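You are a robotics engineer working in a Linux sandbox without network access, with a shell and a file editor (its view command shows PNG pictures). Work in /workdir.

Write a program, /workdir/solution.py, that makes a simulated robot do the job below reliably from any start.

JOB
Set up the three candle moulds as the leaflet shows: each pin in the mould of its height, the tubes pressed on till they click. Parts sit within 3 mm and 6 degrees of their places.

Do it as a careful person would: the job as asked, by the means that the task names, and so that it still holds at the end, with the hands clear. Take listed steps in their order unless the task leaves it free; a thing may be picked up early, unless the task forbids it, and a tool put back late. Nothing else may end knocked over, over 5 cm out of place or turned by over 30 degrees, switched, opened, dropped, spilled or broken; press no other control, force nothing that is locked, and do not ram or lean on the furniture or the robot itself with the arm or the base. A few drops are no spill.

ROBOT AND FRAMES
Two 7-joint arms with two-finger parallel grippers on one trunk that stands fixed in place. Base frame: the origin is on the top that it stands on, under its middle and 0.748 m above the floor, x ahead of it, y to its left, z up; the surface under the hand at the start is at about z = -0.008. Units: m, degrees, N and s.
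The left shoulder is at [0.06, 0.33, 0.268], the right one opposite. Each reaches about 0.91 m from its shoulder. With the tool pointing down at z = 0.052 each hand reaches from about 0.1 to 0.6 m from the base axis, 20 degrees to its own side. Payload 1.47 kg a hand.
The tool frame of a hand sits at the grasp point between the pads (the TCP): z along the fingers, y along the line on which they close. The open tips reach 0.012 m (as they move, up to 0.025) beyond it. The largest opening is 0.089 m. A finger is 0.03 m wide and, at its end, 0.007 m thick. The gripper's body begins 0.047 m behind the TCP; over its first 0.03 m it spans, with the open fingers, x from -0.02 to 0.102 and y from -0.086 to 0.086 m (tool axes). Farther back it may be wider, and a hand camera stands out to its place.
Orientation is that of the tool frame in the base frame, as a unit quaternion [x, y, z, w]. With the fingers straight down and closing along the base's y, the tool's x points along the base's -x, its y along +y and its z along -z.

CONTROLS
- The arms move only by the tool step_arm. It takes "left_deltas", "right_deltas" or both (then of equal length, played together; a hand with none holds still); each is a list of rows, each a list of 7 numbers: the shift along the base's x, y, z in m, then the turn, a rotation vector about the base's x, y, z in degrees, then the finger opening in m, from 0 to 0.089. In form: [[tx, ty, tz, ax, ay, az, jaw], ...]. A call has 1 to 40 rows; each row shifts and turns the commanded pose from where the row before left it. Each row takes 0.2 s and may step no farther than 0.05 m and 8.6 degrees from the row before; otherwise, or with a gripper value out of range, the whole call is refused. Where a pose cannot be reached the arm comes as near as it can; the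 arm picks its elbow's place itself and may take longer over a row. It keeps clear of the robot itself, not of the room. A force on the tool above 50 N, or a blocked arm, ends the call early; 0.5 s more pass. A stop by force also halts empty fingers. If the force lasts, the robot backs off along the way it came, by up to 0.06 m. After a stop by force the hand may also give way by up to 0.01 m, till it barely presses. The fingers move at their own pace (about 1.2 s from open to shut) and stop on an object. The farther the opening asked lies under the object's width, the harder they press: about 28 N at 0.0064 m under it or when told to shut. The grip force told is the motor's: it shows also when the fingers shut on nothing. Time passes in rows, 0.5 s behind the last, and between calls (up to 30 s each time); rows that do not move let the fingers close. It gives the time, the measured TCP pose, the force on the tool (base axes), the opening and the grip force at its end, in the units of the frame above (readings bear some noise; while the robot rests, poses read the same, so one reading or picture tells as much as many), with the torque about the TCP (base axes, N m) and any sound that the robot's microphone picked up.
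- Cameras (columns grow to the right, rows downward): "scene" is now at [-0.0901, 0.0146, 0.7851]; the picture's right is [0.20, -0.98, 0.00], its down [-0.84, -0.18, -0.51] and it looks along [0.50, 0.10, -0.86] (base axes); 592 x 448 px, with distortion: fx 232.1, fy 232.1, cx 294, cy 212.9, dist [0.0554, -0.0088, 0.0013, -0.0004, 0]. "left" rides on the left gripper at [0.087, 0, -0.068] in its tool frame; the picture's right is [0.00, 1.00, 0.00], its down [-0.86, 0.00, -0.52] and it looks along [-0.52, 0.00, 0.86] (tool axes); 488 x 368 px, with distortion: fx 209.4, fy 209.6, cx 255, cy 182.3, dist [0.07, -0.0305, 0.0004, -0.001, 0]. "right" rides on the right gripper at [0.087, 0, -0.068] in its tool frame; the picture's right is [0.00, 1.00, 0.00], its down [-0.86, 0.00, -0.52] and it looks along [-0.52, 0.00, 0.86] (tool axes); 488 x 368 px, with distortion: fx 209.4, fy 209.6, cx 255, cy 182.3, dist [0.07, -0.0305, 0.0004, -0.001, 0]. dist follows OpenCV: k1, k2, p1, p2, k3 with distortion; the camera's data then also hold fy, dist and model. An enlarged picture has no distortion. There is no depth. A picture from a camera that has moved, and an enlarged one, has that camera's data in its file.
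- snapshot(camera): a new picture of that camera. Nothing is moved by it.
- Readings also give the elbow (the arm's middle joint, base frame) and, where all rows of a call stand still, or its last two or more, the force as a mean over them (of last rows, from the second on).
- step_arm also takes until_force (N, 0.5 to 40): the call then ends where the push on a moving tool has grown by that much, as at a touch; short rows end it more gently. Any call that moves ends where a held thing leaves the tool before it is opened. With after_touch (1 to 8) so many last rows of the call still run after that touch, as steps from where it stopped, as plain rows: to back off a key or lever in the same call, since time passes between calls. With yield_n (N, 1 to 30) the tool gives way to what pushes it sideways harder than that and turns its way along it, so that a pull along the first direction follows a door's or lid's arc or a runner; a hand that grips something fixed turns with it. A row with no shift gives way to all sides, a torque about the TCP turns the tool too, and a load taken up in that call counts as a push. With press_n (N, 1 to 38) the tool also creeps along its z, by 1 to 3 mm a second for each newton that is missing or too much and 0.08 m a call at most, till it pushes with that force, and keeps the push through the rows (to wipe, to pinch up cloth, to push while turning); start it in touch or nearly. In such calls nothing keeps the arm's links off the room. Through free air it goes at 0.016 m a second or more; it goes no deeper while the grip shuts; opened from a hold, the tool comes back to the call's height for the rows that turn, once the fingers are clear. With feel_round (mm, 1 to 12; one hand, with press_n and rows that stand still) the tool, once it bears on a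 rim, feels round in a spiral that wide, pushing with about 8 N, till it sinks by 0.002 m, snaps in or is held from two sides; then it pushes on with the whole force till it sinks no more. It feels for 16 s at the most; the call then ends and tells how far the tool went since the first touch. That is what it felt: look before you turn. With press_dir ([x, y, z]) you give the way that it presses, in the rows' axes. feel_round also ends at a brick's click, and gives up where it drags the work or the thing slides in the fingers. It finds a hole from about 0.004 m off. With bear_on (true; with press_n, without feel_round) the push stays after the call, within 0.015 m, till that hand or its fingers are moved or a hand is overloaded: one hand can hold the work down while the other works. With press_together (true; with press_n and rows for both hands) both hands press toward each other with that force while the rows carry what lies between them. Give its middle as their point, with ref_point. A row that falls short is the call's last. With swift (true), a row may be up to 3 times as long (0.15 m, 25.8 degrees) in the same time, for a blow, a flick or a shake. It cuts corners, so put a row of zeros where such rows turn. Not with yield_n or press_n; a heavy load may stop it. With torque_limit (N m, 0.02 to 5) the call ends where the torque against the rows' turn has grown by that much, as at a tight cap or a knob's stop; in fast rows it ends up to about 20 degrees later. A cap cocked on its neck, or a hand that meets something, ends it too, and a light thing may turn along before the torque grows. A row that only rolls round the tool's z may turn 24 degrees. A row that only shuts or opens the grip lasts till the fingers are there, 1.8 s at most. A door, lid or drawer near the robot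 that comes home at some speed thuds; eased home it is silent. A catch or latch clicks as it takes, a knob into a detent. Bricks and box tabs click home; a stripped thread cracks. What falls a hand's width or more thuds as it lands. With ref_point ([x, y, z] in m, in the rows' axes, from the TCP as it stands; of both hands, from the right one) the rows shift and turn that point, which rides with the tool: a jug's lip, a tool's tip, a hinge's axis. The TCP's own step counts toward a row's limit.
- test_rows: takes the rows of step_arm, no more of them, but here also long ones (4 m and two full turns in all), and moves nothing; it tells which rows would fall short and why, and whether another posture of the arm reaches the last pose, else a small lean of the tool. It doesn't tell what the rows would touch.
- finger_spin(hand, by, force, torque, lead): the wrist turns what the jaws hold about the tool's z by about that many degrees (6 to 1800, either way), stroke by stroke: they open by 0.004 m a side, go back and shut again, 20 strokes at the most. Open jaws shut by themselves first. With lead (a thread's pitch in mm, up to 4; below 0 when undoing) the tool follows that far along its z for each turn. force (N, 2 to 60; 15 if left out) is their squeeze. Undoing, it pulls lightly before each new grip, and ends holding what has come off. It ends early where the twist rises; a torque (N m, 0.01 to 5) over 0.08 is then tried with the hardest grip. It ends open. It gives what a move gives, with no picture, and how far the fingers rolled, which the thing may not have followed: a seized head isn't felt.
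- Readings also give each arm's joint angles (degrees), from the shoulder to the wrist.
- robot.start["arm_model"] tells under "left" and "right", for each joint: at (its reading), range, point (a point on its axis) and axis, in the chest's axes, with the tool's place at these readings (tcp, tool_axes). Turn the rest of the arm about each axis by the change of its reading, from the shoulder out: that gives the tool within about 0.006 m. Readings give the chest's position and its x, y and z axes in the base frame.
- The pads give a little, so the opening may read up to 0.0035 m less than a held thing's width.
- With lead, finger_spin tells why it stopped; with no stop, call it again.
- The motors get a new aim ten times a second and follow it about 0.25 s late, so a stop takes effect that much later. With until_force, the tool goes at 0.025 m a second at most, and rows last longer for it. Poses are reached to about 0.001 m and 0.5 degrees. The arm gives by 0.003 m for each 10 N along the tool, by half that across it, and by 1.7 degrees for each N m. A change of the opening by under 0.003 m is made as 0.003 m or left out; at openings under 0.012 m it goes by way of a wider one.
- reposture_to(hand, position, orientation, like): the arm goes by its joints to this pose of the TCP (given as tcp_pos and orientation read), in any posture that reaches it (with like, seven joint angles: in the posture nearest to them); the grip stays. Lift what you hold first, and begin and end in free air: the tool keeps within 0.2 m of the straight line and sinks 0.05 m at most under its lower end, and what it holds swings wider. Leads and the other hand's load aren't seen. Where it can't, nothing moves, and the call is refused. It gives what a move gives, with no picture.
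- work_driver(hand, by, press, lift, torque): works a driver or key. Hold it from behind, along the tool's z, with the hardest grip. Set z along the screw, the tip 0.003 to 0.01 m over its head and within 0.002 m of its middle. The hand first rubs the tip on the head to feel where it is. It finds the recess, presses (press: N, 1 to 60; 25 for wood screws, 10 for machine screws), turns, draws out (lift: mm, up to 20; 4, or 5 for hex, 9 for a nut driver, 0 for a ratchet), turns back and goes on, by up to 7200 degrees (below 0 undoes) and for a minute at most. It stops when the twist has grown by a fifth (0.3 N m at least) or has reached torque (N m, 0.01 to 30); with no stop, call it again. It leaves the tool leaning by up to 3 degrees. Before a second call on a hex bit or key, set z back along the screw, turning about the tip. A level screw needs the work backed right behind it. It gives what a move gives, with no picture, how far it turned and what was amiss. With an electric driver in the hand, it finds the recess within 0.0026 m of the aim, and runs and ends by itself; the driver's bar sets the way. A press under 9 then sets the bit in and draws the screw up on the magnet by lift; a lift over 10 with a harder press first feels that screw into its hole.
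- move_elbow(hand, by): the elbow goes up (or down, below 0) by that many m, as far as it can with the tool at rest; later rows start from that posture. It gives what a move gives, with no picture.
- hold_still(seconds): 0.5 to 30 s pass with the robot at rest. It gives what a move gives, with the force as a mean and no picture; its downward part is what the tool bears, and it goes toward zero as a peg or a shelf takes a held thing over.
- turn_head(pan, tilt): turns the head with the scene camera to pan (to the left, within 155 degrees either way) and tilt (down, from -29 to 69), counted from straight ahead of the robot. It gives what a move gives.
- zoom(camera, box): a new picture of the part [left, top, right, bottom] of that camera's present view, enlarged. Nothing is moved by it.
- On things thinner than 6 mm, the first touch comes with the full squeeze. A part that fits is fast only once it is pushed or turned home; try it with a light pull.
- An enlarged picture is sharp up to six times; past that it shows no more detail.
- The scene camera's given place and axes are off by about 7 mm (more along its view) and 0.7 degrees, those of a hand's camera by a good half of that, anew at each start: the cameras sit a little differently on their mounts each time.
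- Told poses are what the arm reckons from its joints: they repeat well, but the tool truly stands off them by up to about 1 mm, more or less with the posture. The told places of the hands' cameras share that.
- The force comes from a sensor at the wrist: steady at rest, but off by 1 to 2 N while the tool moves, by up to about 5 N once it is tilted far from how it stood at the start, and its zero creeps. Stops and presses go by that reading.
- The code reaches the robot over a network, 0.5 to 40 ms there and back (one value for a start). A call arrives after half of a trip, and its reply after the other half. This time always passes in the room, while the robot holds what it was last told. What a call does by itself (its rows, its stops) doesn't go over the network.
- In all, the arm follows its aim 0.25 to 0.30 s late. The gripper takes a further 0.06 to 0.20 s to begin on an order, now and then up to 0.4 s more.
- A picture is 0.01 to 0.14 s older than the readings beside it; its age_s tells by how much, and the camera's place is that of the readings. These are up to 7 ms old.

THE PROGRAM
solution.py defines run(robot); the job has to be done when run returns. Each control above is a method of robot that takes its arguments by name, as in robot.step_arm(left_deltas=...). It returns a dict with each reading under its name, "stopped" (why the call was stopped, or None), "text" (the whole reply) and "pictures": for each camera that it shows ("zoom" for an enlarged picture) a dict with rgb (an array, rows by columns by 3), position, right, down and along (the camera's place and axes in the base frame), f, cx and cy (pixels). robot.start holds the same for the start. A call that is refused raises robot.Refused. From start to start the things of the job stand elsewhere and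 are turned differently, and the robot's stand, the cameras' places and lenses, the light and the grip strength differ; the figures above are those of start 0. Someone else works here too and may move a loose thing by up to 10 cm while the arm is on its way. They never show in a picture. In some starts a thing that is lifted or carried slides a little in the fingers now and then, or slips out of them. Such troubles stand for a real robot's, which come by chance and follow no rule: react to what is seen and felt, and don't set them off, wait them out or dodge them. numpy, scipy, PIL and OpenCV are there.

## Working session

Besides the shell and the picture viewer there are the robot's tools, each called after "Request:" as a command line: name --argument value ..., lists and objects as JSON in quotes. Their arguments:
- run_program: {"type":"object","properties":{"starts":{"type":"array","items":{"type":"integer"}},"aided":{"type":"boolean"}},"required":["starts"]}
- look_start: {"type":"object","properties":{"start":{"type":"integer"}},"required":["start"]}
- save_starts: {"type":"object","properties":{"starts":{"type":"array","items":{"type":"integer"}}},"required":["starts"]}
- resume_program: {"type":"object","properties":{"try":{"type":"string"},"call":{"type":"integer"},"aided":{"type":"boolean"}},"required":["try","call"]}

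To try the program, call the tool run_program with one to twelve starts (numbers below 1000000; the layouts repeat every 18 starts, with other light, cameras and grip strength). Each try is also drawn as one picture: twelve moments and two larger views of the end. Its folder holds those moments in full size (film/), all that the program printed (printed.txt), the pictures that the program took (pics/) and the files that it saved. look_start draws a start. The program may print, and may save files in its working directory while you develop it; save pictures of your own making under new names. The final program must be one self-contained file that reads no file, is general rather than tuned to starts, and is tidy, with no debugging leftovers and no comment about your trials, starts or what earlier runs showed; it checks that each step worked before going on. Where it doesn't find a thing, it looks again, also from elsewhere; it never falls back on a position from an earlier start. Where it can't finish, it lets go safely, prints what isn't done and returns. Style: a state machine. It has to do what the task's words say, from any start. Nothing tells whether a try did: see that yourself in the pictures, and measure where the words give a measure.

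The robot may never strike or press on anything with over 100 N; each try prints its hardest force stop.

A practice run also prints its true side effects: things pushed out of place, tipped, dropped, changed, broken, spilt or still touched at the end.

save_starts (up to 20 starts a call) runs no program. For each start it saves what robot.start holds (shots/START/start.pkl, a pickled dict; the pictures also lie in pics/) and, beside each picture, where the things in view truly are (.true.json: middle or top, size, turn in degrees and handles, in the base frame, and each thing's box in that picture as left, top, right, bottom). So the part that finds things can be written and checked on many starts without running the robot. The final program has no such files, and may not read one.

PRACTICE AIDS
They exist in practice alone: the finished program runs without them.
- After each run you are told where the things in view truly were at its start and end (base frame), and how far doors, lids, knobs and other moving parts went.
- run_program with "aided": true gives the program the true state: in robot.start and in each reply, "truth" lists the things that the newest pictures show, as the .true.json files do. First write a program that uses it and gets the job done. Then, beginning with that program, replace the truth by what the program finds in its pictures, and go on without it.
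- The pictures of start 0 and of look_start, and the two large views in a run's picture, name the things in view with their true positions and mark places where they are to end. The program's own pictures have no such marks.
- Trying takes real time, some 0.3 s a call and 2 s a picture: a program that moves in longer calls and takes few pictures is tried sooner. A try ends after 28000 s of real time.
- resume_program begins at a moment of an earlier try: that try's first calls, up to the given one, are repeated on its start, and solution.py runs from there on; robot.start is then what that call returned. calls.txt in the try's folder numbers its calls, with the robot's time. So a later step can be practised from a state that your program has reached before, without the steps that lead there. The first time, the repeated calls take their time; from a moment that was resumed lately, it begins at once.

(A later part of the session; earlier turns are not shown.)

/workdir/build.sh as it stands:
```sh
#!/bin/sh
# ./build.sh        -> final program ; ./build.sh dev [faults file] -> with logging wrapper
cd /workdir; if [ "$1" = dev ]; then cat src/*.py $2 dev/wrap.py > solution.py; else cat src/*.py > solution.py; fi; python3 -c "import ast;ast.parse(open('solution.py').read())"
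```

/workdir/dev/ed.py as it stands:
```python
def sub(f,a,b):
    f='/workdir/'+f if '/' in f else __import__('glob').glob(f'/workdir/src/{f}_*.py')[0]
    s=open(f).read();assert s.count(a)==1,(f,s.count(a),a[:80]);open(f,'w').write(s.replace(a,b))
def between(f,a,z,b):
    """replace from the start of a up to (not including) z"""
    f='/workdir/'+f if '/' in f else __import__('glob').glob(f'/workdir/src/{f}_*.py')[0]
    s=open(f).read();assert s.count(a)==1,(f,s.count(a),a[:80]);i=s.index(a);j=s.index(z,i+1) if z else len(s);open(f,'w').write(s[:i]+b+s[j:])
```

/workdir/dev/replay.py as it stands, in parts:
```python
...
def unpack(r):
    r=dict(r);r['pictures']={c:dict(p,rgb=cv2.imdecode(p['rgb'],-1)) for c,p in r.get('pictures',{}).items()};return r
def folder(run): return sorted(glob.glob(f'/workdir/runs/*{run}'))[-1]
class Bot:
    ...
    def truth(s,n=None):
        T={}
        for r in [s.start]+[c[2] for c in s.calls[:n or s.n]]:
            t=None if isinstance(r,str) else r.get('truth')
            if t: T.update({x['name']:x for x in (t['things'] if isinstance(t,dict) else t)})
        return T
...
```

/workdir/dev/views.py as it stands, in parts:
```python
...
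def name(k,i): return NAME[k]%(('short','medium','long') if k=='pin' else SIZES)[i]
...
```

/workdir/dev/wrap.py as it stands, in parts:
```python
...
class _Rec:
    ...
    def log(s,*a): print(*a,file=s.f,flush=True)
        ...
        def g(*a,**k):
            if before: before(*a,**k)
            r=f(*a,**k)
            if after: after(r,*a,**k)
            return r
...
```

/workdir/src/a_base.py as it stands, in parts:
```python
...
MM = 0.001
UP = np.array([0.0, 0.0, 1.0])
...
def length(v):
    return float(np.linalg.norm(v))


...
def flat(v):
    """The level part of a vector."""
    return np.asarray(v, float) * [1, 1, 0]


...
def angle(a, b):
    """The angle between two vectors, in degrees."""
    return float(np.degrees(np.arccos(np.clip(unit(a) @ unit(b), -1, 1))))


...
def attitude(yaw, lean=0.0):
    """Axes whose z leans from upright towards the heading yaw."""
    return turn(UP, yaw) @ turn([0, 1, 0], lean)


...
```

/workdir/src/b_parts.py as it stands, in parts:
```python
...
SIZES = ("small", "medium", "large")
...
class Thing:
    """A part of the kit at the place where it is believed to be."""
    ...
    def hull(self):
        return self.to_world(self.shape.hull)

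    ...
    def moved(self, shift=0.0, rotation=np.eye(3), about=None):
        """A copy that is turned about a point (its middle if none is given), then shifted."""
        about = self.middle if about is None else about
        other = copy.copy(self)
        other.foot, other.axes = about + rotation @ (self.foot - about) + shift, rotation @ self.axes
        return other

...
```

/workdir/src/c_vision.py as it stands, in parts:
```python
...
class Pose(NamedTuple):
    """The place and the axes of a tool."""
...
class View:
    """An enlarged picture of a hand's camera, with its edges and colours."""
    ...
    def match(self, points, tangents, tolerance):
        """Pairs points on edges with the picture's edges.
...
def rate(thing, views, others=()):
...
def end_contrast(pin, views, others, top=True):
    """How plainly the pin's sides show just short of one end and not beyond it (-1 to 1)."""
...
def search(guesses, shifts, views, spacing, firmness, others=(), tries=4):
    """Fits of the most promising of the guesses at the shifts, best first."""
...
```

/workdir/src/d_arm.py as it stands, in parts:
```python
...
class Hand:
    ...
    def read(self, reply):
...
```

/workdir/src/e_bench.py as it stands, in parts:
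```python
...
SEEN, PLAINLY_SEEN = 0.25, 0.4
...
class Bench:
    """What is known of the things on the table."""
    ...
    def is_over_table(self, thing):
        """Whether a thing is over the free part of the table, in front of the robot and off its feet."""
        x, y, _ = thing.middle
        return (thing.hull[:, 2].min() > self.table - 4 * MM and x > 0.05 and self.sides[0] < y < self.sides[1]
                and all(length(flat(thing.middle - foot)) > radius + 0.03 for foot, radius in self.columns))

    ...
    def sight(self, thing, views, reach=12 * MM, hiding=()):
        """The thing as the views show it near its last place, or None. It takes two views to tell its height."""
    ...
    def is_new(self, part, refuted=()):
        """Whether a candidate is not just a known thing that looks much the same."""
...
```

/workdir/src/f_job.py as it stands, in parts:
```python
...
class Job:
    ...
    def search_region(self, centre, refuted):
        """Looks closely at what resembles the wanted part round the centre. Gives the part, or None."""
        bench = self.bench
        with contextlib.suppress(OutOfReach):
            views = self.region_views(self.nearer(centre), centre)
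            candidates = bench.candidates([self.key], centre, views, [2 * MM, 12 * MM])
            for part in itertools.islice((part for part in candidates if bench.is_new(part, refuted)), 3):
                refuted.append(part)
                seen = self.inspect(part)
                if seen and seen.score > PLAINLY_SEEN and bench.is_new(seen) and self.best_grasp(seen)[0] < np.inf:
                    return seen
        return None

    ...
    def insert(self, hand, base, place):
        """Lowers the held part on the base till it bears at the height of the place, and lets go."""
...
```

Request:
resume_program --try "046_start141" --call 298 --aided true

```text
start 141: the program ran to its end; ended at 3715 s after 932 calls; force stops 0; side effects: none; picture: runs/049_start141/film.png
truly, at the start (base frame, m): mould plate middle [0.34, 0.112, 0.006], turned -16.0 degrees; small mould plug middle [0.423, 0.361, 0.013], turned -102.0 degrees; small centring cap middle [0.259, -0.279, 0.009], turned -96.0 degrees; medium mould plug middle [0.406, 0.284, 0.013], turned -102.0 degrees; medium wick pin middle [0.335, 0.452, 0.043], turned -102.0 degrees; medium centring cap middle [0.267, -0.199, 0.009], turned -96.0 degrees; large mould plug middle [0.44, 0.437, 0.013], turned -102.0 degrees; long wick pin middle [0.321, 0.381, 0.05], turned -102.0 degrees; large centring cap middle [0.276, -0.12, 0.009], turned -96.0 degrees; small mould tube middle [0.387, -0.268, 0.019], turned -5.0 degrees; medium mould tube middle [0.372, -0.13, 0.035], turned -96.0 degrees; large mould tube middle [0.363, -0.209, 0.042], turned -96.0 degrees; leaflet middle [0.609, 0.058, 0.131], turned -95.0 degrees; yellow t-shirt middle [0.558, -0.327, 0.032], its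 own corners (two of the hem, then the upper outer ends) [[0.458, -0.347, 0.001], [0.549, -0.361, -0.001], [0.617, -0.407, 0.002], [0.535, -0.228, -0.001]], the middle of its top edge [0.656, -0.298, 0.009], 23% lying open; tube tray middle [0.315, -0.204, 0.003], turned -96.0 degrees
truly, at the end (base frame, m): mould plate middle [0.34, 0.112, 0.006], turned -16.0 degrees; small mould plug middle [0.251, 0.137, 0.019], turned -158.0 degrees; short wick pin middle [0.25, 0.137, 0.048], turned -74.0 degrees; small centring cap middle [0.259, -0.279, 0.009], turned -96.0 degrees; medium mould plug middle [0.34, 0.112, 0.02], turned -85.0 degrees; medium wick pin middle [0.337, 0.112, 0.057], turned 118.0 degrees; medium centring cap middle [0.267, -0.199, 0.009], turned -96.0 degrees; large mould plug middle [0.428, 0.087, 0.019], turned -47.0 degrees; long wick pin middle [0.479, 0.229, 0.0], turned -72.0 degrees; large centring cap middle [0.276, -0.12, 0.009], turned -96.0 degrees; small mould tube middle [0.387, -0.268, 0.019], turned -5.0 degrees; medium mould tube middle [0.372, -0.13, 0.035], turned -96.0 degrees; large mould tube middle [0.363, -0.209, 0.042], turned -96.0 degrees; plug tray middle [0.378, 0.371, 0.008], turned -102.0 degrees; creased cotton square middle [0.563, 0.846, 0.138], its own corners [[0.404, 1.014, 0.14], [0.367, 0.751, 0.138], [0.707, 0.692, 0.141], [0.743, 0.956, 0.139]], 100% lying open; yellow t-shirt middle [0.558, -0.327, 0.032], its own corners (two of the hem, then the upper outer ends) [[0.458, -0.347, 0.001], [0.549, -0.361, -0.001], [0.617, -0.407, 0.002], [0.535, -0.228, -0.001]], the middle of its top edge [0.656, -0.298, 0.009], 23% lying open
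[298] Setback in FIND: the large pin is not to be seen.
[545] Setback in PICK: the left hand does not get to [0.3 0.5 0.1].
[553] Setback in PICK: the large pin is not where it was.
[711] Setback in FIND: the large pin is not to be seen.
[874] Setback in FIND: the large pin is not to be seen.
[903] Setback in PICK: the fingers did not get round the large pin.
[913] Setback in PICK: the fingers did not get round the large pin.
[929] Not done: large pin.
```

```bash
cd /workdir && grep -n "^==\|cand large pin\|study\|PRINT" runs/049_start141/log.txt | sed 's/  */ /g' | cut -c1-130 | sed -n 1,75p; dev/L 049_start141 896 914 130
```

```text
1:== RISE None t 0 cpu 0
4:== SURVEY None t 628.5 cpu 0
84:== FIND ('pin', 0) t 756.8 cpu 25
103: study small pin [229.5 240.2 0.6] tilt 90.4 sc 0.70 err [-0.5 -0.8 0.6] ttilt 90
104:== FIND ('pin', 2) t 815.5 cpu 55
116: cand large pin [479.6 228.9 -0.8] tilt 88.7 sc 0.45 err [ 0.6 -0.1 -0.8] ttilt 90 new
117: cand large pin [336.7 112.4 50.3] tilt 2.6 sc 0.41 err [-142.3 -116.6 50.3] ttilt 90 
118: cand large pin [336.8 112.4 49.3] tilt 2.7 sc 0.41 err [-142.2 -116.6 49.3] ttilt 90 
119: cand large pin [294.2 260.8 2.5] tilt 87.0 sc 0.29 err [-184.8 31.8 2.5] ttilt 90 new
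120: cand large pin [257.4 327.3 2.2] tilt 84.1 sc 0.27 err [-221.6 98.3 2.2] ttilt 90 new
127: study None
134: study large pin [291.4 262.1 5.1] tilt 93.8 sc 0.28 err [-187.6 33.1 5.1] ttilt 90
143: study large pin [253.3 319.8 4.7] tilt 83.0 sc 0.28 err [-225.7 90.8 4.7] ttilt 90
155: cand large pin [337. 112. 49.6] tilt 4.4 sc 0.33 err [-142. -117. 49.6] ttilt 90 
156: cand large pin [202. 151. 1.7] tilt 91.3 sc 0.29 err [-277. -78. 1.7] ttilt 90 
157: cand large pin [382.5 -84.6 2.2] tilt 86.4 sc 0.27 err [ -96.5 -313.6 2.2] ttilt 90 new
158: cand large pin [480.9 229.4 -0.7] tilt 90.0 sc 0.26 err [ 1.9 0.4 -0.7] ttilt 90 new
159: cand large pin [508.9 21.1 10.1] tilt 88.0 sc 0.26 err [ 29.9 -207.9 10.1] ttilt 90 new
169: study large pin [385.2 -84.7 9.2] tilt 90.8 sc 0.27 err [ -93.8 -313.7 9.2] ttilt 90
180: study None
189: cand large pin [476.6 231.3 4. ] tilt 93.5 sc 0.45 err [-2.4 2.3 4. ] ttilt 90 new
190: cand large pin [259.4 328.3 6.1] tilt 88.1 sc 0.32 err [-219.6 99.3 6.1] ttilt 90 new
191: cand large pin [257.6 335. 2.3] tilt 87.8 sc 0.26 err [-221.4 106. 2.3] ttilt 90 new
207: cand large pin [503.8 -86.2 6.4] tilt 93.6 sc 0.37 err [ 24.8 -315.2 6.4] ttilt 90 new
208: cand large pin [ 244.9 -323.8 4.1] tilt 91.0 sc 0.34 err [-234.1 -552.8 4.1] ttilt 90 new
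209: cand large pin [ 199.7 -238.5 2.4] tilt 95.3 sc 0.26 err [-279.3 -467.5 2.4] ttilt 90 new
217: study large pin [511.4 -87.9 3. ] tilt 96.4 sc 0.35 err [ 32.4 -316.9 3. ] ttilt 90
228: study None
241: study None
255: cand large pin [271.2 -71.4 2.2] tilt 95.1 sc 0.31 err [-207.8 -300.4 2.2] ttilt 90 new
256: cand large pin [270.9 -73.5 15. ] tilt 87.8 sc 0.29 err [-208.1 -302.5 15. ] ttilt 90 new
266: study large pin [270.8 -73.2 3.7] tilt 95.3 sc 0.30 err [-208.2 -302.2 3.7] ttilt 90
273: cand large pin [257.5 325.4 1.9] tilt 92.2 sc 0.38 err [-221.5 96.4 1.9] ttilt 90 new
274: cand large pin [301.3 256.7 4.8] tilt 99.8 sc 0.33 err [-177.7 27.7 4.8] ttilt 90 new
275: cand large pin [295. 253.8 13.4] tilt 95.6 sc 0.29 err [-184. 24.8 13.4] ttilt 90 new
285: cand large pin [476.8 73.7 6.1] tilt 95.0 sc 0.52 err [ -2.2 -155.3 6.1] ttilt 90 
286: cand large pin [475.6 74.3 3.4] tilt 89.9 sc 0.46 err [ -3.4 -154.7 3.4] ttilt 90 
287: cand large pin [478.3 74. 8.7] tilt 90.3 sc 0.31 err [ -0.7 -155. 8.7] ttilt 90 
288: cand large pin [478.2 74.1 8.9] tilt 90.0 sc 0.30 err [ -0.8 -154.9 8.9] ttilt 90 
289: cand large pin [270.7 -72.3 10. ] tilt 88.7 sc 0.29 err [-208.3 -301.3 10. ] ttilt 90 new
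297: study None
307: cand large pin [477.2 74.4 7.7] tilt 90.3 sc 0.41 err [ -1.8 -154.6 7.7] ttilt 90 
308: cand large pin [475.4 74.2 4.4] tilt 85.5 sc 0.41 err [ -3.6 -154.8 4.4] ttilt 90 
309: cand large pin [480.5 229.5 -0.8] tilt 89.7 sc 0.40 err [ 1.5 0.5 -0.8] ttilt 90 new
310: cand large pin [479.6 227.3 1.8] tilt 92.4 sc 0.34 err [ 0.6 -1.7 1.8] ttilt 90 new
311: cand large pin [337.5 112.2 47.9] tilt 4.5 sc 0.31 err [-141.5 -116.8 47.9] ttilt 90 
316: study None
326: study None
335: cand large pin [ 356.3 -336.2 2.8] tilt 88.9 sc 0.28 err [-122.7 -565.2 2.8] ttilt 90 new
336: cand large pin [ 200. -263.5 2.9] tilt 86.5 sc 0.26 err [-279. -492.5 2.9] ttilt 90 new
341: study None
351: study large pin [ 199.6 -262.5 4.4] tilt 91.3 sc 0.29 err [-279.4 -491.5 4.4] ttilt 90
367: cand large pin [258.6 342.8 1.9] tilt 90.3 sc 0.31 err [-220.4 113.8 1.9] ttilt 90 new
368: cand large pin [352.3 507.6 1.1] tilt 91.5 sc 0.26 err [-126.7 278.6 1.1] ttilt 90 new
377: study None
386: study large pin [344.1 506.9 1.2] tilt 89.6 sc 0.38 err [-134.9 277.9 1.2] ttilt 90
387:PRINT Setback in FIND: the large pin is not to be seen.
388:== LET_GO ('pin', 2) t 1529.2 cpu 426
390:== PICK ('pin', 0) t 1535.3 cpu 426
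404: study None
413:== HAND_OVER ('pin', 0) t 1571.4 cpu 433
442:== MOUNT ('pin', 0) t 1613.5 cpu 435
456:== VERIFY ('pin', 0) t 1629.2 cpu 435
463: study small pin [250.1 137.3 48.9] tilt 2.5 sc 0.86 err [0.1 0.3 0.9] ttilt 177
464:== FIND ('pin', 2) t 1635.8 cpu 438
474: cand large pin [336.7 112.1 48.3] tilt 2.8 sc 0.43 err [-142.3 -116.9 48.3] ttilt 90 
475: cand large pin [474.8 74. 4.8] tilt 86.9 sc 0.42 err [ -4.2 -155. 4.8] ttilt 90 
476: cand large pin [474.9 74.2 4.8] tilt 86.9 sc 0.41 err [ -4.1 -154.8 4.8] ttilt 90 
477: cand large pin [476.2 74.4 9.6] tilt 89.8 sc 0.40 err [ -2.8 -154.6 9.6] ttilt 90 
478: cand large pin [476.5 75.4 9.7] tilt 90.1 sc 0.34 err [ -2.5 -153.6 9.7] ttilt 90 
487: study large pin [255. 319.8 1.8] tilt 87.9 sc 0.28 err [-224. 90.8 1.8] ttilt 90
498: study None
506: cand large pin [479.2 228.1 0.3] tilt 88.3 sc 0.36 err [ 0.2 -0.9 0.3] ttilt 90 new
507: cand large pin [477.6 223.8 5.8] tilt 85.8 sc 0.35 err [-1.4 -5.2 5.8] ttilt 90 new
508: cand large pin [263.6 -72.2 1.3] tilt 90.8 sc 0.32 err [-215.4 -301.2 1.3] ttilt 90 new
 #896 3646.9 l step [427.8 210.4 127.7] yaw -84 F [-0.4 0.0 0.1] w 59.5/0 
 sight large pin [480. 226.2 1.9] tilt 87.1 sc 0.32 err [1. -2.8 1.9] ttilt 90 moved [0.7 0.4 0.1]
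 grasp cost 2.82 spare 18
 #898 3650.1 l repo [428.7 211.4 63.6] yaw -164 [22 2 -4 146 0 32 -146] F [-0.5 -0.2 0.0] w 59.5/0 
 sight large pin [474.1 226.5 1.7] tilt 87.3 sc 0.36 err [-4.9 -2.5 1.7] ttilt 90 moved [-5.9 0.3 -0.2]
 study large pin [476.7 228. 1.3] tilt 93.4 sc 0.58 err [-2.3 -1. 1.3] ttilt 90
 sight large pin [476.6 228. 1.3] tilt 93.3 sc 0.58 err [-2.4 -1. 1.3] ttilt 90 moved [-0. -0. 0.]
 grasp cost 5.62 spare 18
 #900 3656.8 l step [428.6 211.4 63.6] yaw -164 F [-0.5 -0.2 0.3] w 21.8/0 
 #901 3660.6 l step? [425. 210.4 34.3] yaw -161 F [-1.3 -0.2 3.1] w 21.8/0 TOUCH 
 #902 3661.3 l step [425.1 210.4 34.2] yaw -161 F [-1.0 -0.2 2.6] w 21.8/0 
 #903 3662.3 l step [425. 210.9 82.5] yaw -161 F [-0.4 0.0 0.3] w 21.8/0 
PRINT Setback in PICK: the fingers did not get round the large pin.
== LET_GO ('pin' 2) t 3662.3 cpu 1661
 #904 3663.9 l step [425.2 211.1 200.5] yaw -161 F [-0.3 -0.3 0.0] w 21.8/0 
== PICK ('pin' 2) t 3663.9 cpu 1661
 grasp cost 7.58 spare 18
 #905 3666.9 l repo [444.4 217.4 132.1] yaw -81 [14 -5 3 140 0 45 -65] F [-1.2 -0.3 0.2] w 21.8/0 
 #906 3668.3 l step [445.4 217.2 132.7] yaw -81 F [-0.5 -0.1 0.1] w 59.5/0 
 sight large pin [480.9 227. 1. ] tilt 93.6 sc 0.47 err [1.9 -2. 1. ] ttilt 90 moved [4.2 -1. -0.2]
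 grasp cost 7.60 spare 18
 #908 3671.6 l repo [449. 216.2 67.5] yaw -161 [14 4 2 142 0 34 -144] F [-0.3 -0.1 0.2] w 59.5/0 
 sight large pin [483.7 230.3 0.5] tilt 93.7 sc 0.39 err [4.7 1.3 0.5] ttilt 90 moved [2.8 3.3 -0.5]
 study large pin [480.4 229.2 1.8] tilt 91.7 sc 0.50 err [1.4 0.2 1.8] ttilt 90
 sight large pin [479. 226.4 1.2] tilt 90.9 sc 0.46 err [0. -2.6 1.2] ttilt 90 moved [-1.4 -2.8 -0.6]
 grasp cost 8.39 spare 18
 #910 3678.2 l step [449. 216.1 67.6] yaw -161 F [-0.3 0.0 0.3] w 21.8/0 
 #911 3681.8 l step? [456.1 218.8 34.1] yaw -163 F [-0.6 0.0 0.5] w 21.8/0 TOUCH 
 #912 3682.6 l step [456. 218.9 34.1] yaw -163 F [-1.0 -0.1 2.7] w 21.8/0 
 #913 3683.6 l step [455.8 219.2 79.5] yaw -162 F [-0.6 -0.1 -0.1] w 21.8/0 
PRINT Setback in PICK: the fingers did not get round the large pin.
== LET_GO ('pin' 2) t 3683.6 cpu 1667
 #914 3685.4 l step [456.4 219.2 200.5] yaw -162 F [-0.6 0.1 0.2] w 21.8/0 
== FINAL_CHECK ('pin' 2) t 3685.4 cpu 1667
== VERIFY ('pin' 0) t 3685.4 cpu 1667
```

```bash
cd /workdir && sed -n 1,40p dev/replay.py; sed -n 121,127p runs/049_start141/log.txt | cut -c1-150; grep -n "table" runs/049_start141/log.txt | head -4 | cut -c1-220
```

```text
"""replay(run, upto, src=None): re-run the run's own program (or the current src) on its recorded replies; stops before call upto+1. Returns (globals, job, robot)."""
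import pickle, glob, cv2, numpy as np, sys
np.set_printoptions(precision=1, suppress=True, linewidth=200)
class Stop(BaseException): pass
class Refused(Exception): pass
def unpack(r):
    r=dict(r);r['pictures']={c:dict(p,rgb=cv2.imdecode(p['rgb'],-1)) for c,p in r.get('pictures',{}).items()};return r
def folder(run): return sorted(glob.glob(f'/workdir/runs/*{run}'))[-1]
class Bot:
    Refused=Refused
    def __init__(s,run,upto):
        d=pickle.load(open(folder(run)+'/rec.pkl','rb'));s.start=unpack(d['start']);s.calls=d['calls'];s.n=0;s.upto=upto
    def truth(s,n=None):
        T={}
        for r in [s.start]+[c[2] for c in s.calls[:n or s.n]]:
            t=None if isinstance(r,str) else r.get('truth')
            if t: T.update({x['name']:x for x in (t['things'] if isinstance(t,dict) else t)})
        return T
    def __getattr__(s,m):
        def call(**k):
            if s.n>=s.upto: raise Stop
            mm,kk,r=s.calls[s.n]
            if mm!=m: print('DIVERGED at',s.n+1,m,mm);raise Stop
            s.n+=1
            if isinstance(r,str): raise Refused(r)
            return unpack(r)
        return call
def source(run=None):
    return open(folder(run)+'/solution.py').read().split('# =======================')[0] if run else ''.join(open(f).read() for f in sorted(glob.glob('/workdir/src/*.py')))
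def replay(run,upto,current=False,prepare=None):
    G={'__name__':'sol'};exec(source(None if current else run),G)
    if prepare: prepare(G)
    bot=Bot(run,upto);job=G['Job'](bot)
    try: job.run()
    except Stop:
        tb=sys.exc_info()[2];bot.frames={}
        while tb: bot.frames[tb.tb_frame.f_code.co_name]=tb.tb_frame.f_locals;tb=tb.tb_next
    return G,job,bot
  #94 868.4 l repo [480.1 228.4  77.1] yaw -161 [  17    7   -4  136    1   37 -148] F [-0.4, 0.0, -0.3]  w 88.4/0  
  #95 zoom l 
  #96 869.6 l step [479.3 228.5 127.2] yaw -161  F [-0.2, 0.0, -0.9]  w 88.4/0  
  #97 872.3 l repo [479.7 228.8 123.8] yaw -61 [ 18   2  -4 134   0  45 -47] F [-0.3, -0.1, -0.1]  w 88.4/0  
  #98 873.3 l step [480.1 228.4  76.4] yaw -61  F [-0.2, -0.3, -0.1]  w 88.4/0  
  #99 zoom l 
    study None
12:    plate small plate [336.4 105.3   0. ] tilt 0.0 sc 0.63 err [-3.6 -6.7 -6. ] ttilt 0 yaw -16.6 scale 1.025 table -10.3 [(1.007142857142857, [-0.002, 0.014], -16.0)]
30:    plate small plate [339.7 111.7   8.5] tilt 0.0 sc 0.63 err [-0.3 -0.3  2.5] ttilt 0 yaw -15.8 scale 1.003 table -1.6 [(1.007142857142857, [-0.002, 0.014], -16.0)]
40:    plate small plate [342.6 109.    8.5] tilt 0.0 sc 0.67 err [ 2.6 -3.   2.5] ttilt 0 yaw -15.6 scale 1.003 table -1.6 [(1.007142857142857, [-0.002, 0.014], -16.0)]
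58:    plate small plate [339.7 111.6   8.5] tilt 0.0 sc 0.64 err [-0.3 -0.4  2.5] ttilt 0 yaw -16.2 scale 1.004 table -1.6 [(1.007142857142857, [-0.002, 0.014], -16.0)]
```

```bash
cd /workdir && cat > dev/lying.py <<'E'
import sys;sys.path.insert(0,'dev')
from views import *
def pairs(run):
    b=Bot(run,0);me=[];z=[];table=0
    for l in open(folder(run)+'/log.txt'):
        if 'mount error' in l:
            v=[float(x) for x in re.findall(r'-?\d+\.?\d*',l)];me.append(np.r_[np.array(v[:3])/1000,np.radians(v[3:])])
        m=re.search(r'scale ([\d.]+) table (-?[\d.]+)',l)
        if m: scale,table=float(m[1]),float(m[2])*MM
        m=re.match(r"== (\w+) \('(\w+)', (\d)",l)
        if l.startswith('=='): key=(m[2],int(m[3])) if m else None;state=l.split()[1]
        m=re.match(r'\s+#(\d+) zoom (\w)',l)
        if m: z.append((int(m[1]),m[2]))
        if l.startswith('    study') and key and key[0]=='pin' and state in('PICK','FIND'):
            x=b.truth(z[-1][0]).get(name(*key))
            if not x or not 60<x['tilt']<120: continue
            views=[]
            for n,h in z[-2:]:
                side={'l':'left','r':'right'}[h];q=next(c[2] for c in b.calls[n-1::-1] if not isinstance(c[2],str) and side+'_tcp_pos' in c[2])
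                if length(flat(np.array(q[side+'_tcp_pos'])-x['centre']))>(0.07 if state=='PICK' else 0.012): break
                views.append(View(unpack(b.calls[n-1][2])['pictures']['zoom'],me[-2:][h=='r'],Pose(np.array(q[side+'_tcp_pos']),Rotation.from_quat(q[side+'_orientation']).as_matrix()),q[side+'_grip_width']))
            if len(views)==2: yield key,views,x,table,scale,z[-1][0],'None' in l
if __name__=='__main__':
  for run in sys.argv[1:]:
    for key,views,x,table,scale,n,none in pairs(run):
        gs=[Thing(*key,np.zeros(3),attitude(y,x['tilt']),scale) for y in range(0,360,2)]
        t=max((g.moved(x['centre']-g.middle) for g in gs),key=lambda g:rate(g,views))
        B=Bench([]);B.table=table
        s=B.sight(t.moved(-UP*MM),views)
        print(run[-3:],n,'NONE' if none else '',s and 'err %s tilt %.1f/%d sc %.2f low %.1f'%((s.middle-x['centre'])/MM,angle(s.axis,UP),x['tilt'],s.score,(s.hull[:,2].min()-table)/MM))
E
python dev/lying.py 049_start141 046_start141 046_start143 046_start145 045_start140
```

```text
141 83  err [-0.7 -0.4 -0.3] tilt 88.1/90 sc 0.66 low -1.8
141 99 NONE err [ 0.4 -0.  -2.7] tilt 91.6/90 sc 0.64 low -4.5
141 308 NONE err [1.2 0.4 0.5] tilt 91.7/90 sc 0.56 low -0.9
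141 378 NONE err [-0.8 -0.5 -2.5] tilt 87.4/90 sc 0.62 low -5.1
141 578 NONE err [-0.7 -0.6 -2.2] tilt 87.5/90 sc 0.70 low -4.7
141 735 NONE err [ 1.1 -0.1 -2.7] tilt 92.7/90 sc 0.64 low -5.4
141 893  err [-0.9 -0.6 -2.5] tilt 89.3/90 sc 0.58 low -3.5
141 899  err [-1.5 -0.9  0.3] tilt 89.0/90 sc 0.52 low -0.9
141 909  err [1.3 0.2 1.2] tilt 91.8/90 sc 0.48 low -0.6
141 182  err [-0.4 -0.4  0.7] tilt 89.9/90 sc 0.67 low 0.3
141 209  err [-0.4  0.4  0.6] tilt 78.6/78 sc 0.47 low 0.2
141 214  err [-0.6  0.2 -1.2] tilt 78.4/78 sc 0.55 low -1.7
141 277  err [-1.4 -0.7 -1.6] tilt 89.2/90 sc 0.57 low -2.6
141 287  err [-0.8 -0.3 -1.1] tilt 89.4/90 sc 0.53 low -1.9
141 301 NONE err [ 0.8 -0.5 -1.6] tilt 92.6/90 sc 0.55 low -4.2
141 313  err [-0.5 -0.5 -1.4] tilt 87.6/90 sc 0.59 low -3.2
141 323  err [-0.5 -0.2  1.2] tilt 88.6/90 sc 0.62 low -0.4
141 338  err [-1.4 -1.1  0.9] tilt 90.5/90 sc 0.60 low 0.2
141 417 NONE err [-0.8 -0.5 -2.7] tilt 91.8/90 sc 0.61 low -4.6
141 573  err [ 0.7 -0.4 -1.6] tilt 92.0/90 sc 0.52 low -3.7
141 578  err [-0.  -0.7 -0.9] tilt 91.1/90 sc 0.38 low -2.3
141 592  err [ 0.3 -0.2  0.4] tilt 90.6/90 sc 0.50 low -0.5
141 605  err [ 0.5 -0.6  0.3] tilt 91.9/90 sc 0.63 low -1.7
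141 621  err [-0.2 -0.8  0.5] tilt 88.7/90 sc 0.49 low -1.0
143 213  err [-0.3 -0.7 -1.1] tilt 92.4/90 sc 0.62 low -2.8
143 240 NONE err [-1.   0.5 -3.2] tilt 90.7/90 sc 0.59 low -4.1
143 416  err [-0.2 -0.5  0.7] tilt 87.9/90 sc 0.59 low -0.9
143 431  err [ 0.2 -0.6 -1.2] tilt 86.9/90 sc 0.42 low -3.3
143 446  err [-1.9 -0.2 -1. ] tilt 91.6/90 sc 0.41 low -2.3
143 502 NONE err [-0.3 -0.  -0.8] tilt 91.4/90 sc 0.64 low -2.2
143 622  err [-0.3  0.  -0.8] tilt 91.6/90 sc 0.64 low -2.3
143 632  err [ 2.7  0.4 -1.6] tilt 91.2/90 sc 0.37 low -2.9
145 176  err [-0.6 -0.8 -0.3] tilt 90.2/90 sc 0.51 low -0.4
145 203  err [-0.5  0.1 -1.2] tilt 90.6/90 sc 0.56 low 2.4
145 364  err [ 0.  -0.4  0.3] tilt 90.4/90 sc 0.59 low 0.1
145 408  err [ 0.5  0.1 -1.7] tilt 91.0/90 sc 0.53 low 1.6
140 193  err [-0.5 -0.2  0.8] tilt 91.4/90 sc 0.63 low 9.4
140 265  err [-0.5  0.2 -0.4] tilt 92.7/90 sc 0.62 low -1.9
140 301  err [ 0.1 -0.9 -1.2] tilt 87.2/90 sc 0.55 low -2.8
140 313 NONE err [ 0.6 -1.9 -0.3] tilt 90.1/90 sc 0.49 low -0.0
140 341  err [-0.2 -0.2 -0.2] tilt 89.6/90 sc 0.61 low -0.2
140 351  err [ 0.1  0.3 -2.1] tilt 90.6/90 sc 0.56 low -2.1
140 368  err [ 0.3 -1.4 -0.7] tilt 90.7/90 sc 0.41 low -0.8
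```

```bash
cd /workdir && python - <<'E'
import sys;sys.path.insert(0,'dev')
from ed import *
sub('e','''        """Whether a thing is over the free part of the table, in front of the robot and off its feet."""
        x, y, _ = thing.middle
        return (thing.hull[:, 2].min() > self.table - 4 * MM and x''','''        """Whether a thing is over the free part of the table, in front of the robot and off its feet."""
        x, y, _ = thing.middle
        sunk = (9 if thing.kind == "pin" else 4) * MM  # A pin's height is hard to tell.
        return (thing.hull[:, 2].min() > self.table - sunk and x''')
E
dev/L 046_start142 283 297 150; dev/L 046_start144 290 293 200; dev/L 049_start141 538 553 140
```

```text
 #283 533.6 l step [398.1 179.3 87.3] yaw -16 F [0.3 -0.6 0.3] w 59.9/0 
 #284 537.3 l repo [347.4 561.6 331. ] yaw -59 [-129 12 100 100 -11 106 -86] F [0.3 -0.4 0.2] w 59.9/0 
 #285 542.1 r repo [341.1 195.7 109.8] yaw 162 [60 31 3 94 -2 54 -99] F [-0.3 -0.2 0.2] w 88.8/0 
 #286 543.1 r step [342.3 196.3 64.1] yaw 162 F [-0.4 0.2 0.7] w 88.8/0 
 #287 545.0 r step [342. 195.9 63.1] yaw 162 F [0.1 -0.3 0.1] w 12.9/0 
 #288 549.2 r step? [342. 195.7 20.6] yaw 162 F [-0.5 -0.2 0.7] w 12.9/0 TOUCH 
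 #289 550.0 r step [342. 195.7 20.6] yaw 162 F [-0.5 -0.4 2.2] w 12.9/0 
 #290 551.1 r step [342.1 195.7 20.1] yaw 162 F [-0.8 -0.6 1.6] w 3.7/26 
 #291 552.3 r step [341.3 195.5 49. ] yaw 162 F [-0.3 0.1 -0.1] w 3.7/26 
== HAND_OVER ('pin' 2) t 552.3 cpu 123
 load large pin [378.7 183.4 27.2] tilt 92.4 sc 0.61 err [-0.3 -0.6 0.2] ttilt 90 in tool [4.9 -0. 20.7] [-57.3 0. ]
 #293 553.7 l step [347.3 561.5 330.6] yaw -59 F [0.1 -0.4 0.3] w 24.1/0 
 #294 555.3 r step [341.9 195. 149. ] yaw 162 F [-0.3 -0.6 -0.4] w 3.7/25 
 #295 559.5 r repo [334.2 -38.1 153. ] yaw -78 [47 -11 -16 150 61 45 61] F [-1.1 -1.1 -0.8] w 0.0/23 ght hand): the held thing left the tool; the comm
 #296 561.5 r hold [334.9 -37.5 153.9] yaw -78 F [-0.5 -0.7 -0.2] w 0.0/22 
PRINT Setback in HAND_OVER: the large pin slipped out of the right hand.
== LET_GO ('pin' 2) t 561.5 cpu 123
 #297 562.6 r step [335. -37.8 199. ] yaw -77 F [-0.5 -0.7 -0.5] w 0.0/22 
== FIND ('pin' 2) t 562.6 cpu 123
 sight large pin [188. 188.1 -7.8] tilt 88.3 sc 0.48 err [0. 0.1 -0.8] ttilt 90 moved [-1.5 0.3 -0.1]
 study large pin [188.3 188.3 -4.9] tilt 92.5 sc 0.57 err [0.3 0.3 2.1] ttilt 90
 sight large pin [188.3 188.4 -4.9] tilt 92.3 sc 0.56 err [0.3 0.4 2.1] ttilt 90 moved [0. 0. 0.]
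 grasp cost 2.18 spare 18
 #291 634.4 l step [167.7 139.8 56.1] yaw -114 F [1.0 0.0 0.5] w 22.1/0 
 #292 638.5 l step? [166.2 141.6 20.8] yaw -115 F [1.5 -0.1 0.5] w 22.1/0 {'left hand out of reach approached as far as the arm can': 'row 18 (row 18: joint 1 7 at its end (1 is at the shoulder); shor
PRINT Setback in PICK: the left arm fell short.
== LET_GO ('pin' 2) t 638.5 cpu 168
 #293 640.5 l step [166.7 141.3 199.5] yaw -115 F [1.5 0.1 0.0] w 22.1/0 
== PICK ('pin' 2) t 640.5 cpu 168
 grasp cost 2.87 spare 18
 #538 2312.4 l repo [286. 468.8 85.5] yaw -30 [-30 -26 -2 168 -2 38 -60] F [-0.9 -0.1 -0.4] w 88.4/0 
 #540 2315.3 l repo [285.8 468.7 85.5] yaw 71 [-33 -26 1 168 1 38 38] F [-0.8 0.2 0.0] w 88.4/0 
 study None
 #542 2322.2 l repo [351.7 506.9 85.6] yaw 31 [-30 -10 -1 154 0 36 -1] F [-1.0 0.0 -0.1] w 88.4/0 
 #544 2325.2 l repo [352.1 507.2 85.8] yaw -69 [-28 -10 -3 154 0 36 -100] F [-0.7 0.1 -0.2] w 88.4/0 
 study large pin [351.3 502.6 7. ] tilt 85.7 sc 0.45 err [-127.7 273.6 7. ] ttilt 90
== PICK ('pin' 2) t 2325.2 cpu 796
 grasp cost 1.31 spare 18
PRINT Setback in PICK: the left hand does not get to [0.3 0.5 0.1].
== LET_GO ('pin' 2) t 2325.2 cpu 797
 #546 2331.5 l step [351.6 506.9 200.5] yaw -69 F [-0.9 0.2 -0.3] w 88.4/0 
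== PICK ('pin' 2) t 2331.5 cpu 797
 grasp cost 1.68 spare 18
 #547 2333.2 l repo [345.9 503.8 135.9] yaw -94 [-29 -18 -2 152 -1 46 -124] F [-0.7 0.2 -0.4] w 88.4/0 
 #548 2334.6 l step [345.8 503.9 137. ] yaw -94 F [-0.8 0.0 -0.3] w 59.5/0 
 sight large pin [348. 505.1 7. ] tilt 85.7 sc 0.27 err [-131. 276.1 7. ] ttilt 90 moved [-3.2 2.5 -0. ]
 grasp cost 1.67 spare 18
 #550 2337.8 l repo [342.2 505.3 71.1] yaw -5 [-36 -9 4 156 1 32 -38] F [-0.7 0.1 0.0] w 59.5/0 
 sight large pin [354.8 503. 7.5] tilt 85.7 sc 0.67 err [-124.2 274. 7.5] ttilt 90 moved [6.7 -2.1 0.5]
 study large pin [352.7 503.1 4.3] tilt 84.8 sc 0.43 err [-126.3 274.1 4.3] ttilt 90
 grasp cost 1.95 spare 18
 #552 2345.4 l repo [346.7 504.5 133.4] yaw -93 [-30 -18 -2 152 -1 46 -124] F [-0.8 0.1 -0.4] w 59.5/0 
 sight large pin NOT SEEN moved 
PRINT Setback in PICK: the large pin is not where it was.
== LET_GO ('pin' 2) t 2345.4 cpu 803
```

```bash
cd /workdir && python - <<'E'
import re,glob,numpy as np
good=[];bad=[]
for f in sorted(glob.glob('/workdir/runs/04*/log.txt')+glob.glob('/workdir/runs/039*/log.txt')):
    for b in open(f).read().split('\n=='):
        if not b.startswith(" FIND ('pin'"): continue
        for m in re.finditer(r'#(\d+) zoom \w *\n *study (\w+) pin \[([^\]]*)\] tilt ([\d.]+) sc ([\d.]+)(?: err \[([^\]]*)\])?',b):
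            e=np.linalg.norm(np.array(m[6].split(),float)) if m[6] else 999
            (good if e<10 else bad).append(float(m[5]))
            if e>=10 and float(m[5])>0.36: print(f[14:26],m[1],m[2],m[3],m[4],m[5],round(e))
print(sorted(good));print(len(bad))
E
sed -n '/^def end_contrast/,/^def /p' src/c_vision.py
```

```text
039_start120 472 small  325.1 -336.    12.1 89.9 0.65 999
039_start120 487 small  321.2 -336.5    8.  89.6 0.56 999
039_start120 505 small  320.9 -335.9    8.5 88.9 0.54 999
039_start124 419 large  146.2 -308.5   14.7 114.4 0.39 532
039_start124 524 large  64.7 398.5   4.9 88.3 0.47 326
039_start124 577 small 304.8 212.2   7.8 88.0 0.40 142
040_start122 561 small 220.2 106.2  -0.  98.1 0.51 999
040_start122 583 small 219.  107.5   3.4 87.1 0.53 999
040_start122 608 medium 469.6 263.9  29.7 71.2 0.53 999
040_start122 654 medium 374.8  57.2   1.3 91.8 0.47 999
040_start122 793 medium 262.2 275.4  -2.2 90.3 0.39 999
040_start126 483 large 445.9 341.   -3.6 91.9 0.43 283
040_start128 227 small 362.  245.8  -3.  90.1 0.38 127
044_start131 174 medium 255.5 351.7   4.  76.1 0.37 999
044_start133 278 medium  439.4 -193.     1.8 96.0 0.41 999
044_start133 359 small  409.9 -151.6   -4.6 96.6 0.37 414
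044_start133 367 small  438.9 -188.    -2.7 82.3 0.38 456
044_start133 375 small  512.7 -288.1   -1.3 90.4 0.37 574
045_start133 219 small 139.8 291.3  -3.1 77.0 0.38 213
045_start133 261 small  143.3 -358.7    5.3 115.4 0.39 467
045_start133 288 small  -36.5 -307.1    4.7 77.1 0.41 485
045_start133 460 small 299.4 442.6   0.2 90.4 0.40 352
045_start133 511 small  274.3 -145.2   -4.4 82.0 0.39 253
045_start133 594 small 437.1 192.9   0.9 93.3 0.40 234
045_start133 646 small 144.6 298.7   6.4 118.1 0.44 216
045_start133 670 small 272.1 394.8  19.  110.1 0.38 299
045_start133 694 small 145.4 299.3   8.1 115.1 0.45 216
045_start133 778 small 305.8 436.   -2.5 88.8 0.39 348
045_start133 905 small  218.6 -353.7   -0.  84.1 0.37 455
045_start133 995 small  403.2 -153.6   -7.4 91.2 0.38 313
045_start133 1060 small 385.6  75.8  10.4 97.3 0.41 164
045_start133 1160 small  -35.9 -305.7    8.5 73.6 0.44 483
045_start133 1189 small 139.9 293.6  -3.3 81.6 0.45 215
046_start141 174 small 423.6 231.5  15.8 70.4 0.37 999
046_start141 565 large 469.3 273.3   2.7 87.3 0.37 45
046_start142 343 large 312.1 428.1   8.9 101.9 0.37 999
046_start143 529 medium  195.5 -128.    -9.4 87.5 0.40 999
049_start141 298 large 344.1 506.9   1.2 89.6 0.38 309
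049_start141 545 large 351.3 502.6   7.  85.7 0.45 302
049_start141 670 large  417.8 -291.8    3.6 93.1 0.37 524
049_start141 743 large 279.5 -75.6   4.7 82.4 0.40 364
049_start141 761 large 469.2 277.2   5.5 90.9 0.39 49
[0.39, 0.41, 0.45, 0.46, 0.47, 0.47, 0.48, 0.48, 0.49, 0.52, 0.52, 0.53, 0.53, 0.55, 0.55, 0.55, 0.56, 0.56, 0.56, 0.56, 0.57, 0.57, 0.58, 0.58, 0.58, 0.59, 0.59, 0.6, 0.6, 0.6, 0.61, 0.61, 0.61, 0.62, 0.63, 0.63, 0.64, 0.64, 0.64, 0.66, 0.68, 0.69, 0.69, 0.7, 0.7, 0.7, 0.7, 0.7, 0.71, 0.73, 0.75]
146
def end_contrast(pin, views, others, top=True):
    """How plainly the pin's sides show just short of one end and not beyond it (-1 to 1)."""
    shares = []
    for start in (-13, 2):
        beyond = (start + np.arange(11)) * MM
        axis_points = pin.top + np.outer(beyond, pin.axis) if top else pin.foot - np.outer(beyond, pin.axis)
        met, weight = 0.0, 2.0
        for view in views:
            sideways = np.cross(unit(view.eye - axis_points[5]), pin.axis)
            points = np.vstack([axis_points + side * pin.radius * unit(sideways) for side in (1, -1)])
            points = points[view.shows(points) & view.unhidden(points, others)]
            met += sideways @ sideways * view.match(points, pin.axis, 0.7 * MM)[0].sum()
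            weight += sideways @ sideways * len(points)
        shares.append(met / weight)
    return shares[0] - shares[1]


def centred(pin, views, others):
```

```bash
cd /workdir && sed -n '/^def centred/,$p' src/c_vision.py | head -22; cat > dev/phantom.py <<'E'
import sys;sys.path.insert(0,'dev')
from views import *
def cases(run):
    b=None;me=[];z=[];table=0;state=''
    for l in open(folder(run)+'/log.txt'):
        if 'mount error' in l:
            v=[float(x) for x in re.findall(r'-?\d+\.?\d*',l)];me.append(np.r_[np.array(v[:3])/1000,np.radians(v[3:])])
        m=re.search(r'scale ([\d.]+) table (-?[\d.]+)',l)
        if m: scale,table=float(m[1]),float(m[2])*MM
        if l.startswith('=='): state=l.split()[1]
        m=re.match(r'\s+#(\d+) zoom (\w)',l)
        if m: z.append((int(m[1]),m[2]))
        m=re.match(r' *study (\w+) pin \[([^\]]*)\] tilt ([\d.]+) sc ([\d.]+)(?: err \[([^\]]*)\])?',l)
        if m and state=='FIND' and float(m[4])>0.34 and float(m[3])>45:
            b=b or Bot(run,0);views=[]
            for n,h in z[-2:]:
                side={'l':'left','r':'right'}[h];q=next(c[2] for c in b.calls[n-1::-1] if not isinstance(c[2],str) and side+'_tcp_pos' in c[2])
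                views.append(View(unpack(b.calls[n-1][2])['pictures']['zoom'],me[-2:][h=='r'],Pose(np.array(q[side+'_tcp_pos']),Rotation.from_quat(q[side+'_orientation']).as_matrix()),q[side+'_grip_width']))
            mid=np.array(m[2].split(),float)*MM
            gs=[Thing('pin',SIZES.index(m[1]),np.zeros(3),attitude(y,float(m[3])),scale) for y in np.arange(0,360,1.)]
            t=max((g.moved(mid-g.middle) for g in gs),key=lambda g:rate(g,views))
            T=b.truth(z[-1][0]);e=min(length(x['centre']-mid) for n,x in T.items() if 'wick pin' in n)
            yield t,views,float(m[4]),e<0.012,z[-1][0]
if __name__=='__main__':
  for run in sys.argv[1:]:
    for t,views,sc,ok,n in cases(run):
        print(int(ok),run[-3:],n,sc,'%.2f %.2f'%tuple(sorted(end_contrast(t,views,[],top) for top in (True,False))),flush=True)
E
R=$(grep -l "== FIND ('pin" runs/039*/log.txt runs/04*/log.txt | cut -d/ -f2); echo $R | wc -w; time (echo $R | xargs -n 3 -P 2 python dev/phantom.py > /tmp/ph.txt); sort -k1,1 -k4,4 /tmp/ph.txt | awk '{printf "%s:%s(%s,%s) ", $1,$4,$5,$6}'
```

```text
def centred(pin, views, others):
    """A lying pin, slid along itself to where both ends show best and scored by the worse one; an upright one by its top."""
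    slides, ends = (steps(-18 * MM, 18 * MM, 2 * MM), (False, True)) if pin.lies else ([0], [True])
    slid = [pin.moved(pin.axis * by) for by in slides]
    contrasts = np.array([[end_contrast(other, views, others, top) for top in ends] for other in slid])
    best = contrasts.sum(1).argmax()
    slid[best].score = min(*contrasts[best], pin.score)
    return slid[best]


def promise(guess, shifts, views, tolerance, others):
    """How well the guess roughly goes with the views at each of the shifts."""
    return rating(*sum(view.scan(guess, shifts, tolerance, others) for view in views))


def search(guesses, shifts, views, spacing, firmness, others=(), tries=4):
    """Fits of the most promising of the guesses at the shifts, best first."""
    leads, hiding = [], others if np.abs(shifts).max() < TILE / 2 else ()
    for guess in guesses:
        scores = promise(guess, shifts, views, 1.1 * spacing, hiding)
        if guess.kind == "pin":  # Other straight edges run on beyond a pin's ends.
            for way in (-1, 1):
29
0:0.35(0.11,0.21) 0:0.35(0.27,0.44) 0:0.35(0.40,0.41) 0:0.35(0.30,0.56) 0:0.35(0.21,0.60) 0:0.35(0.31,0.47) 0:0.36(0.32,0.65) 0:0.36(0.42,0.44) 0:0.36(0.14,0.46) 0:0.37(0.38,0.52) 0:0.37(0.18,0.35) 0:0.37(0.39,0.61) 0:0.37(0.34,0.42) 0:0.37(0.03,0.26) 0:0.37(0.15,0.55) 0:0.37(0.09,0.43) 0:0.37(0.15,0.18) 0:0.38(0.15,0.49) 0:0.38(0.29,0.56) 0:0.38(0.44,0.62) 0:0.38(0.25,0.43) 0:0.38(-0.05,0.29) 0:0.38(0.42,0.47) 0:0.39(0.39,0.43) 0:0.39(0.41,0.44) 0:0.39(0.09,0.37) 0:0.39(0.33,0.42) 0:0.39(0.37,0.67) 0:0.39(0.02,0.77) 0:0.4(0.30,0.57) 0:0.4(0.31,0.63) 0:0.4(0.26,0.74) 0:0.4(-0.20,0.15) 0:0.4(0.22,0.24) 0:0.41(0.28,0.32) 0:0.41(0.25,0.48) 0:0.41(0.36,0.51) 0:0.43(0.32,0.67) 0:0.44(0.00,0.19) 0:0.44(0.23,0.27) 0:0.45(0.34,0.67) 0:0.45(0.21,0.26) 0:0.45(0.31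,0.48) 0:0.47(0.48,0.64) 0:0.47(0.51,0.66) 0:0.53(0.54,0.65) 0:0.54(0.48,0.51) 0:0.56(0.33,0.45) 0:0.65(0.30,0.32) 1:0.39(0.36,0.75) 1:0.41(0.54,0.63) 1:0.45(0.40,0.77) 1:0.46(0.47,0.72) 1:0.47(0.47,0.51) 1:0.47(0.52,0.60) 1:0.48(0.49,0.67) 1:0.48(0.48,0.71) 1:0.49(0.49,0.68) 1:0.51(0.51,0.52) 1:0.52(0.67,0.70) 1:0.52(0.50,0.86) 1:0.53(0.51,0.57) 1:0.53(0.70,0.72) 1:0.53(0.51,0.74) 1:0.55(0.56,0.90) 1:0.55(0.69,0.77) 1:0.55(0.57,0.58) 1:0.56(0.50,0.57) 1:0.56(0.52,0.57) 1:0.56(0.55,0.68) 1:0.56(0.49,0.78) 1:0.57(0.53,0.91) 1:0.57(0.68,0.73) 1:0.58(0.54,0.79) 1:0.58(0.54,0.78) 1:0.58(0.58,0.71) 1:0.59(0.56,0.61) 1:0.59(0.63,0.70) 1:0.6(0.61,0.63) 1:0.6(0.57,0.68) 1:0.6(0.53,0.66) 1:0.61(0.71,0.72) 1:0.61(0.58,0.76) 1:0.61(0.68,0.75) 1:0.62(0.60,0.61) 1:0.63(0.78,0.83) 1:0.63(0.70,0.78) 1:0.64(0.66,0.78) 1:0.64(0.63,0.67) 1:0.64(0.63,0.76) 1:0.66(0.66,0.83) 1:0.68(0.71,0.88) 1:0.69(0.75,0.87) 1:0.69(0.79,0.83) 1:0.7(0.71,0.84) 1:0.7(0.76,0.79) 1:0.7(0.73,0.80) 1:0.7(0.79,0.86) 1:0.7(0.65,0.81) 1:0.71(0.64,0.87) 1:0.73(0.83,0.87) 1:0.75(0.73,0.78) 
real	0m24.474s
user	0m37.514s
sys	0m2.340s
```

```bash
cd /workdir && python - <<'E'
import re,glob,numpy as np,collections
good=collections.defaultdict(list);bad=collections.defaultdict(list)
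for f in sorted(glob.glob('/workdir/runs/04*/log.txt')+glob.glob('/workdir/runs/03[6-9]*/log.txt')):
    for b in open(f).read().split('\n=='):
        if not b.startswith(" FIND"): continue
        for m in re.finditer(r'study \w+ (\w+) \[([^\]]*)\] tilt ([\d.]+) sc ([\d.]+)(?: err \[([^\]]*)\])?',b):
            e=np.linalg.norm(np.array(m[5].split(),float)) if m[5] else 999
            k=m[1]+('-up' if m[1]=='pin' and float(m[3])<30 else '')
            (good if e<10 else bad)[k].append(float(m[4]))
for k in good:
    if k!='pin': print(k,len(good[k]),sorted(good[k])[:8],'bad',len(bad[k]),sorted(bad[k])[-6:])
E
```

```text
tube 37 [0.5, 0.63, 0.7, 0.74, 0.74, 0.75, 0.75, 0.75] bad 14 [0.35, 0.35, 0.35, 0.36, 0.37, 0.42]
cap 25 [0.7, 0.7, 0.74, 0.75, 0.75, 0.76, 0.76, 0.76] bad 2 [0.73, 0.76]
plug 26 [0.72, 0.74, 0.75, 0.75, 0.75, 0.77, 0.77, 0.77] bad 2 [0.49, 0.82]
pin-up 24 [0.55, 0.62, 0.62, 0.64, 0.65, 0.66, 0.67, 0.71] bad 8 [0.28, 0.33, 0.33, 0.35, 0.44, 0.45]
```

```bash
cd /workdir && python - <<'E'
import sys;sys.path.insert(0,'dev')
from ed import *
sub('f','''        """Looks closely at what resembles the wanted part round the centre. Gives the part, or None."""
        bench = self.bench
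''','''        """Looks closely at what resembles the wanted part round the centre. Gives the part, or None."""
        bench = self.bench
        least = PLAINLY_SEEN * (1 if self.key in self.sought else 1.15)  # A second search asks for less.
''')
sub('f','if seen and seen.score > PLAINLY_SEEN and bench.is_new(seen)','if seen and seen.score > least and bench.is_new(seen)')
E
python dev/lint.py; ./build.sh dev
```

```text
attrs never read set()
unknown attrs set()
long lines [] total 1961
```

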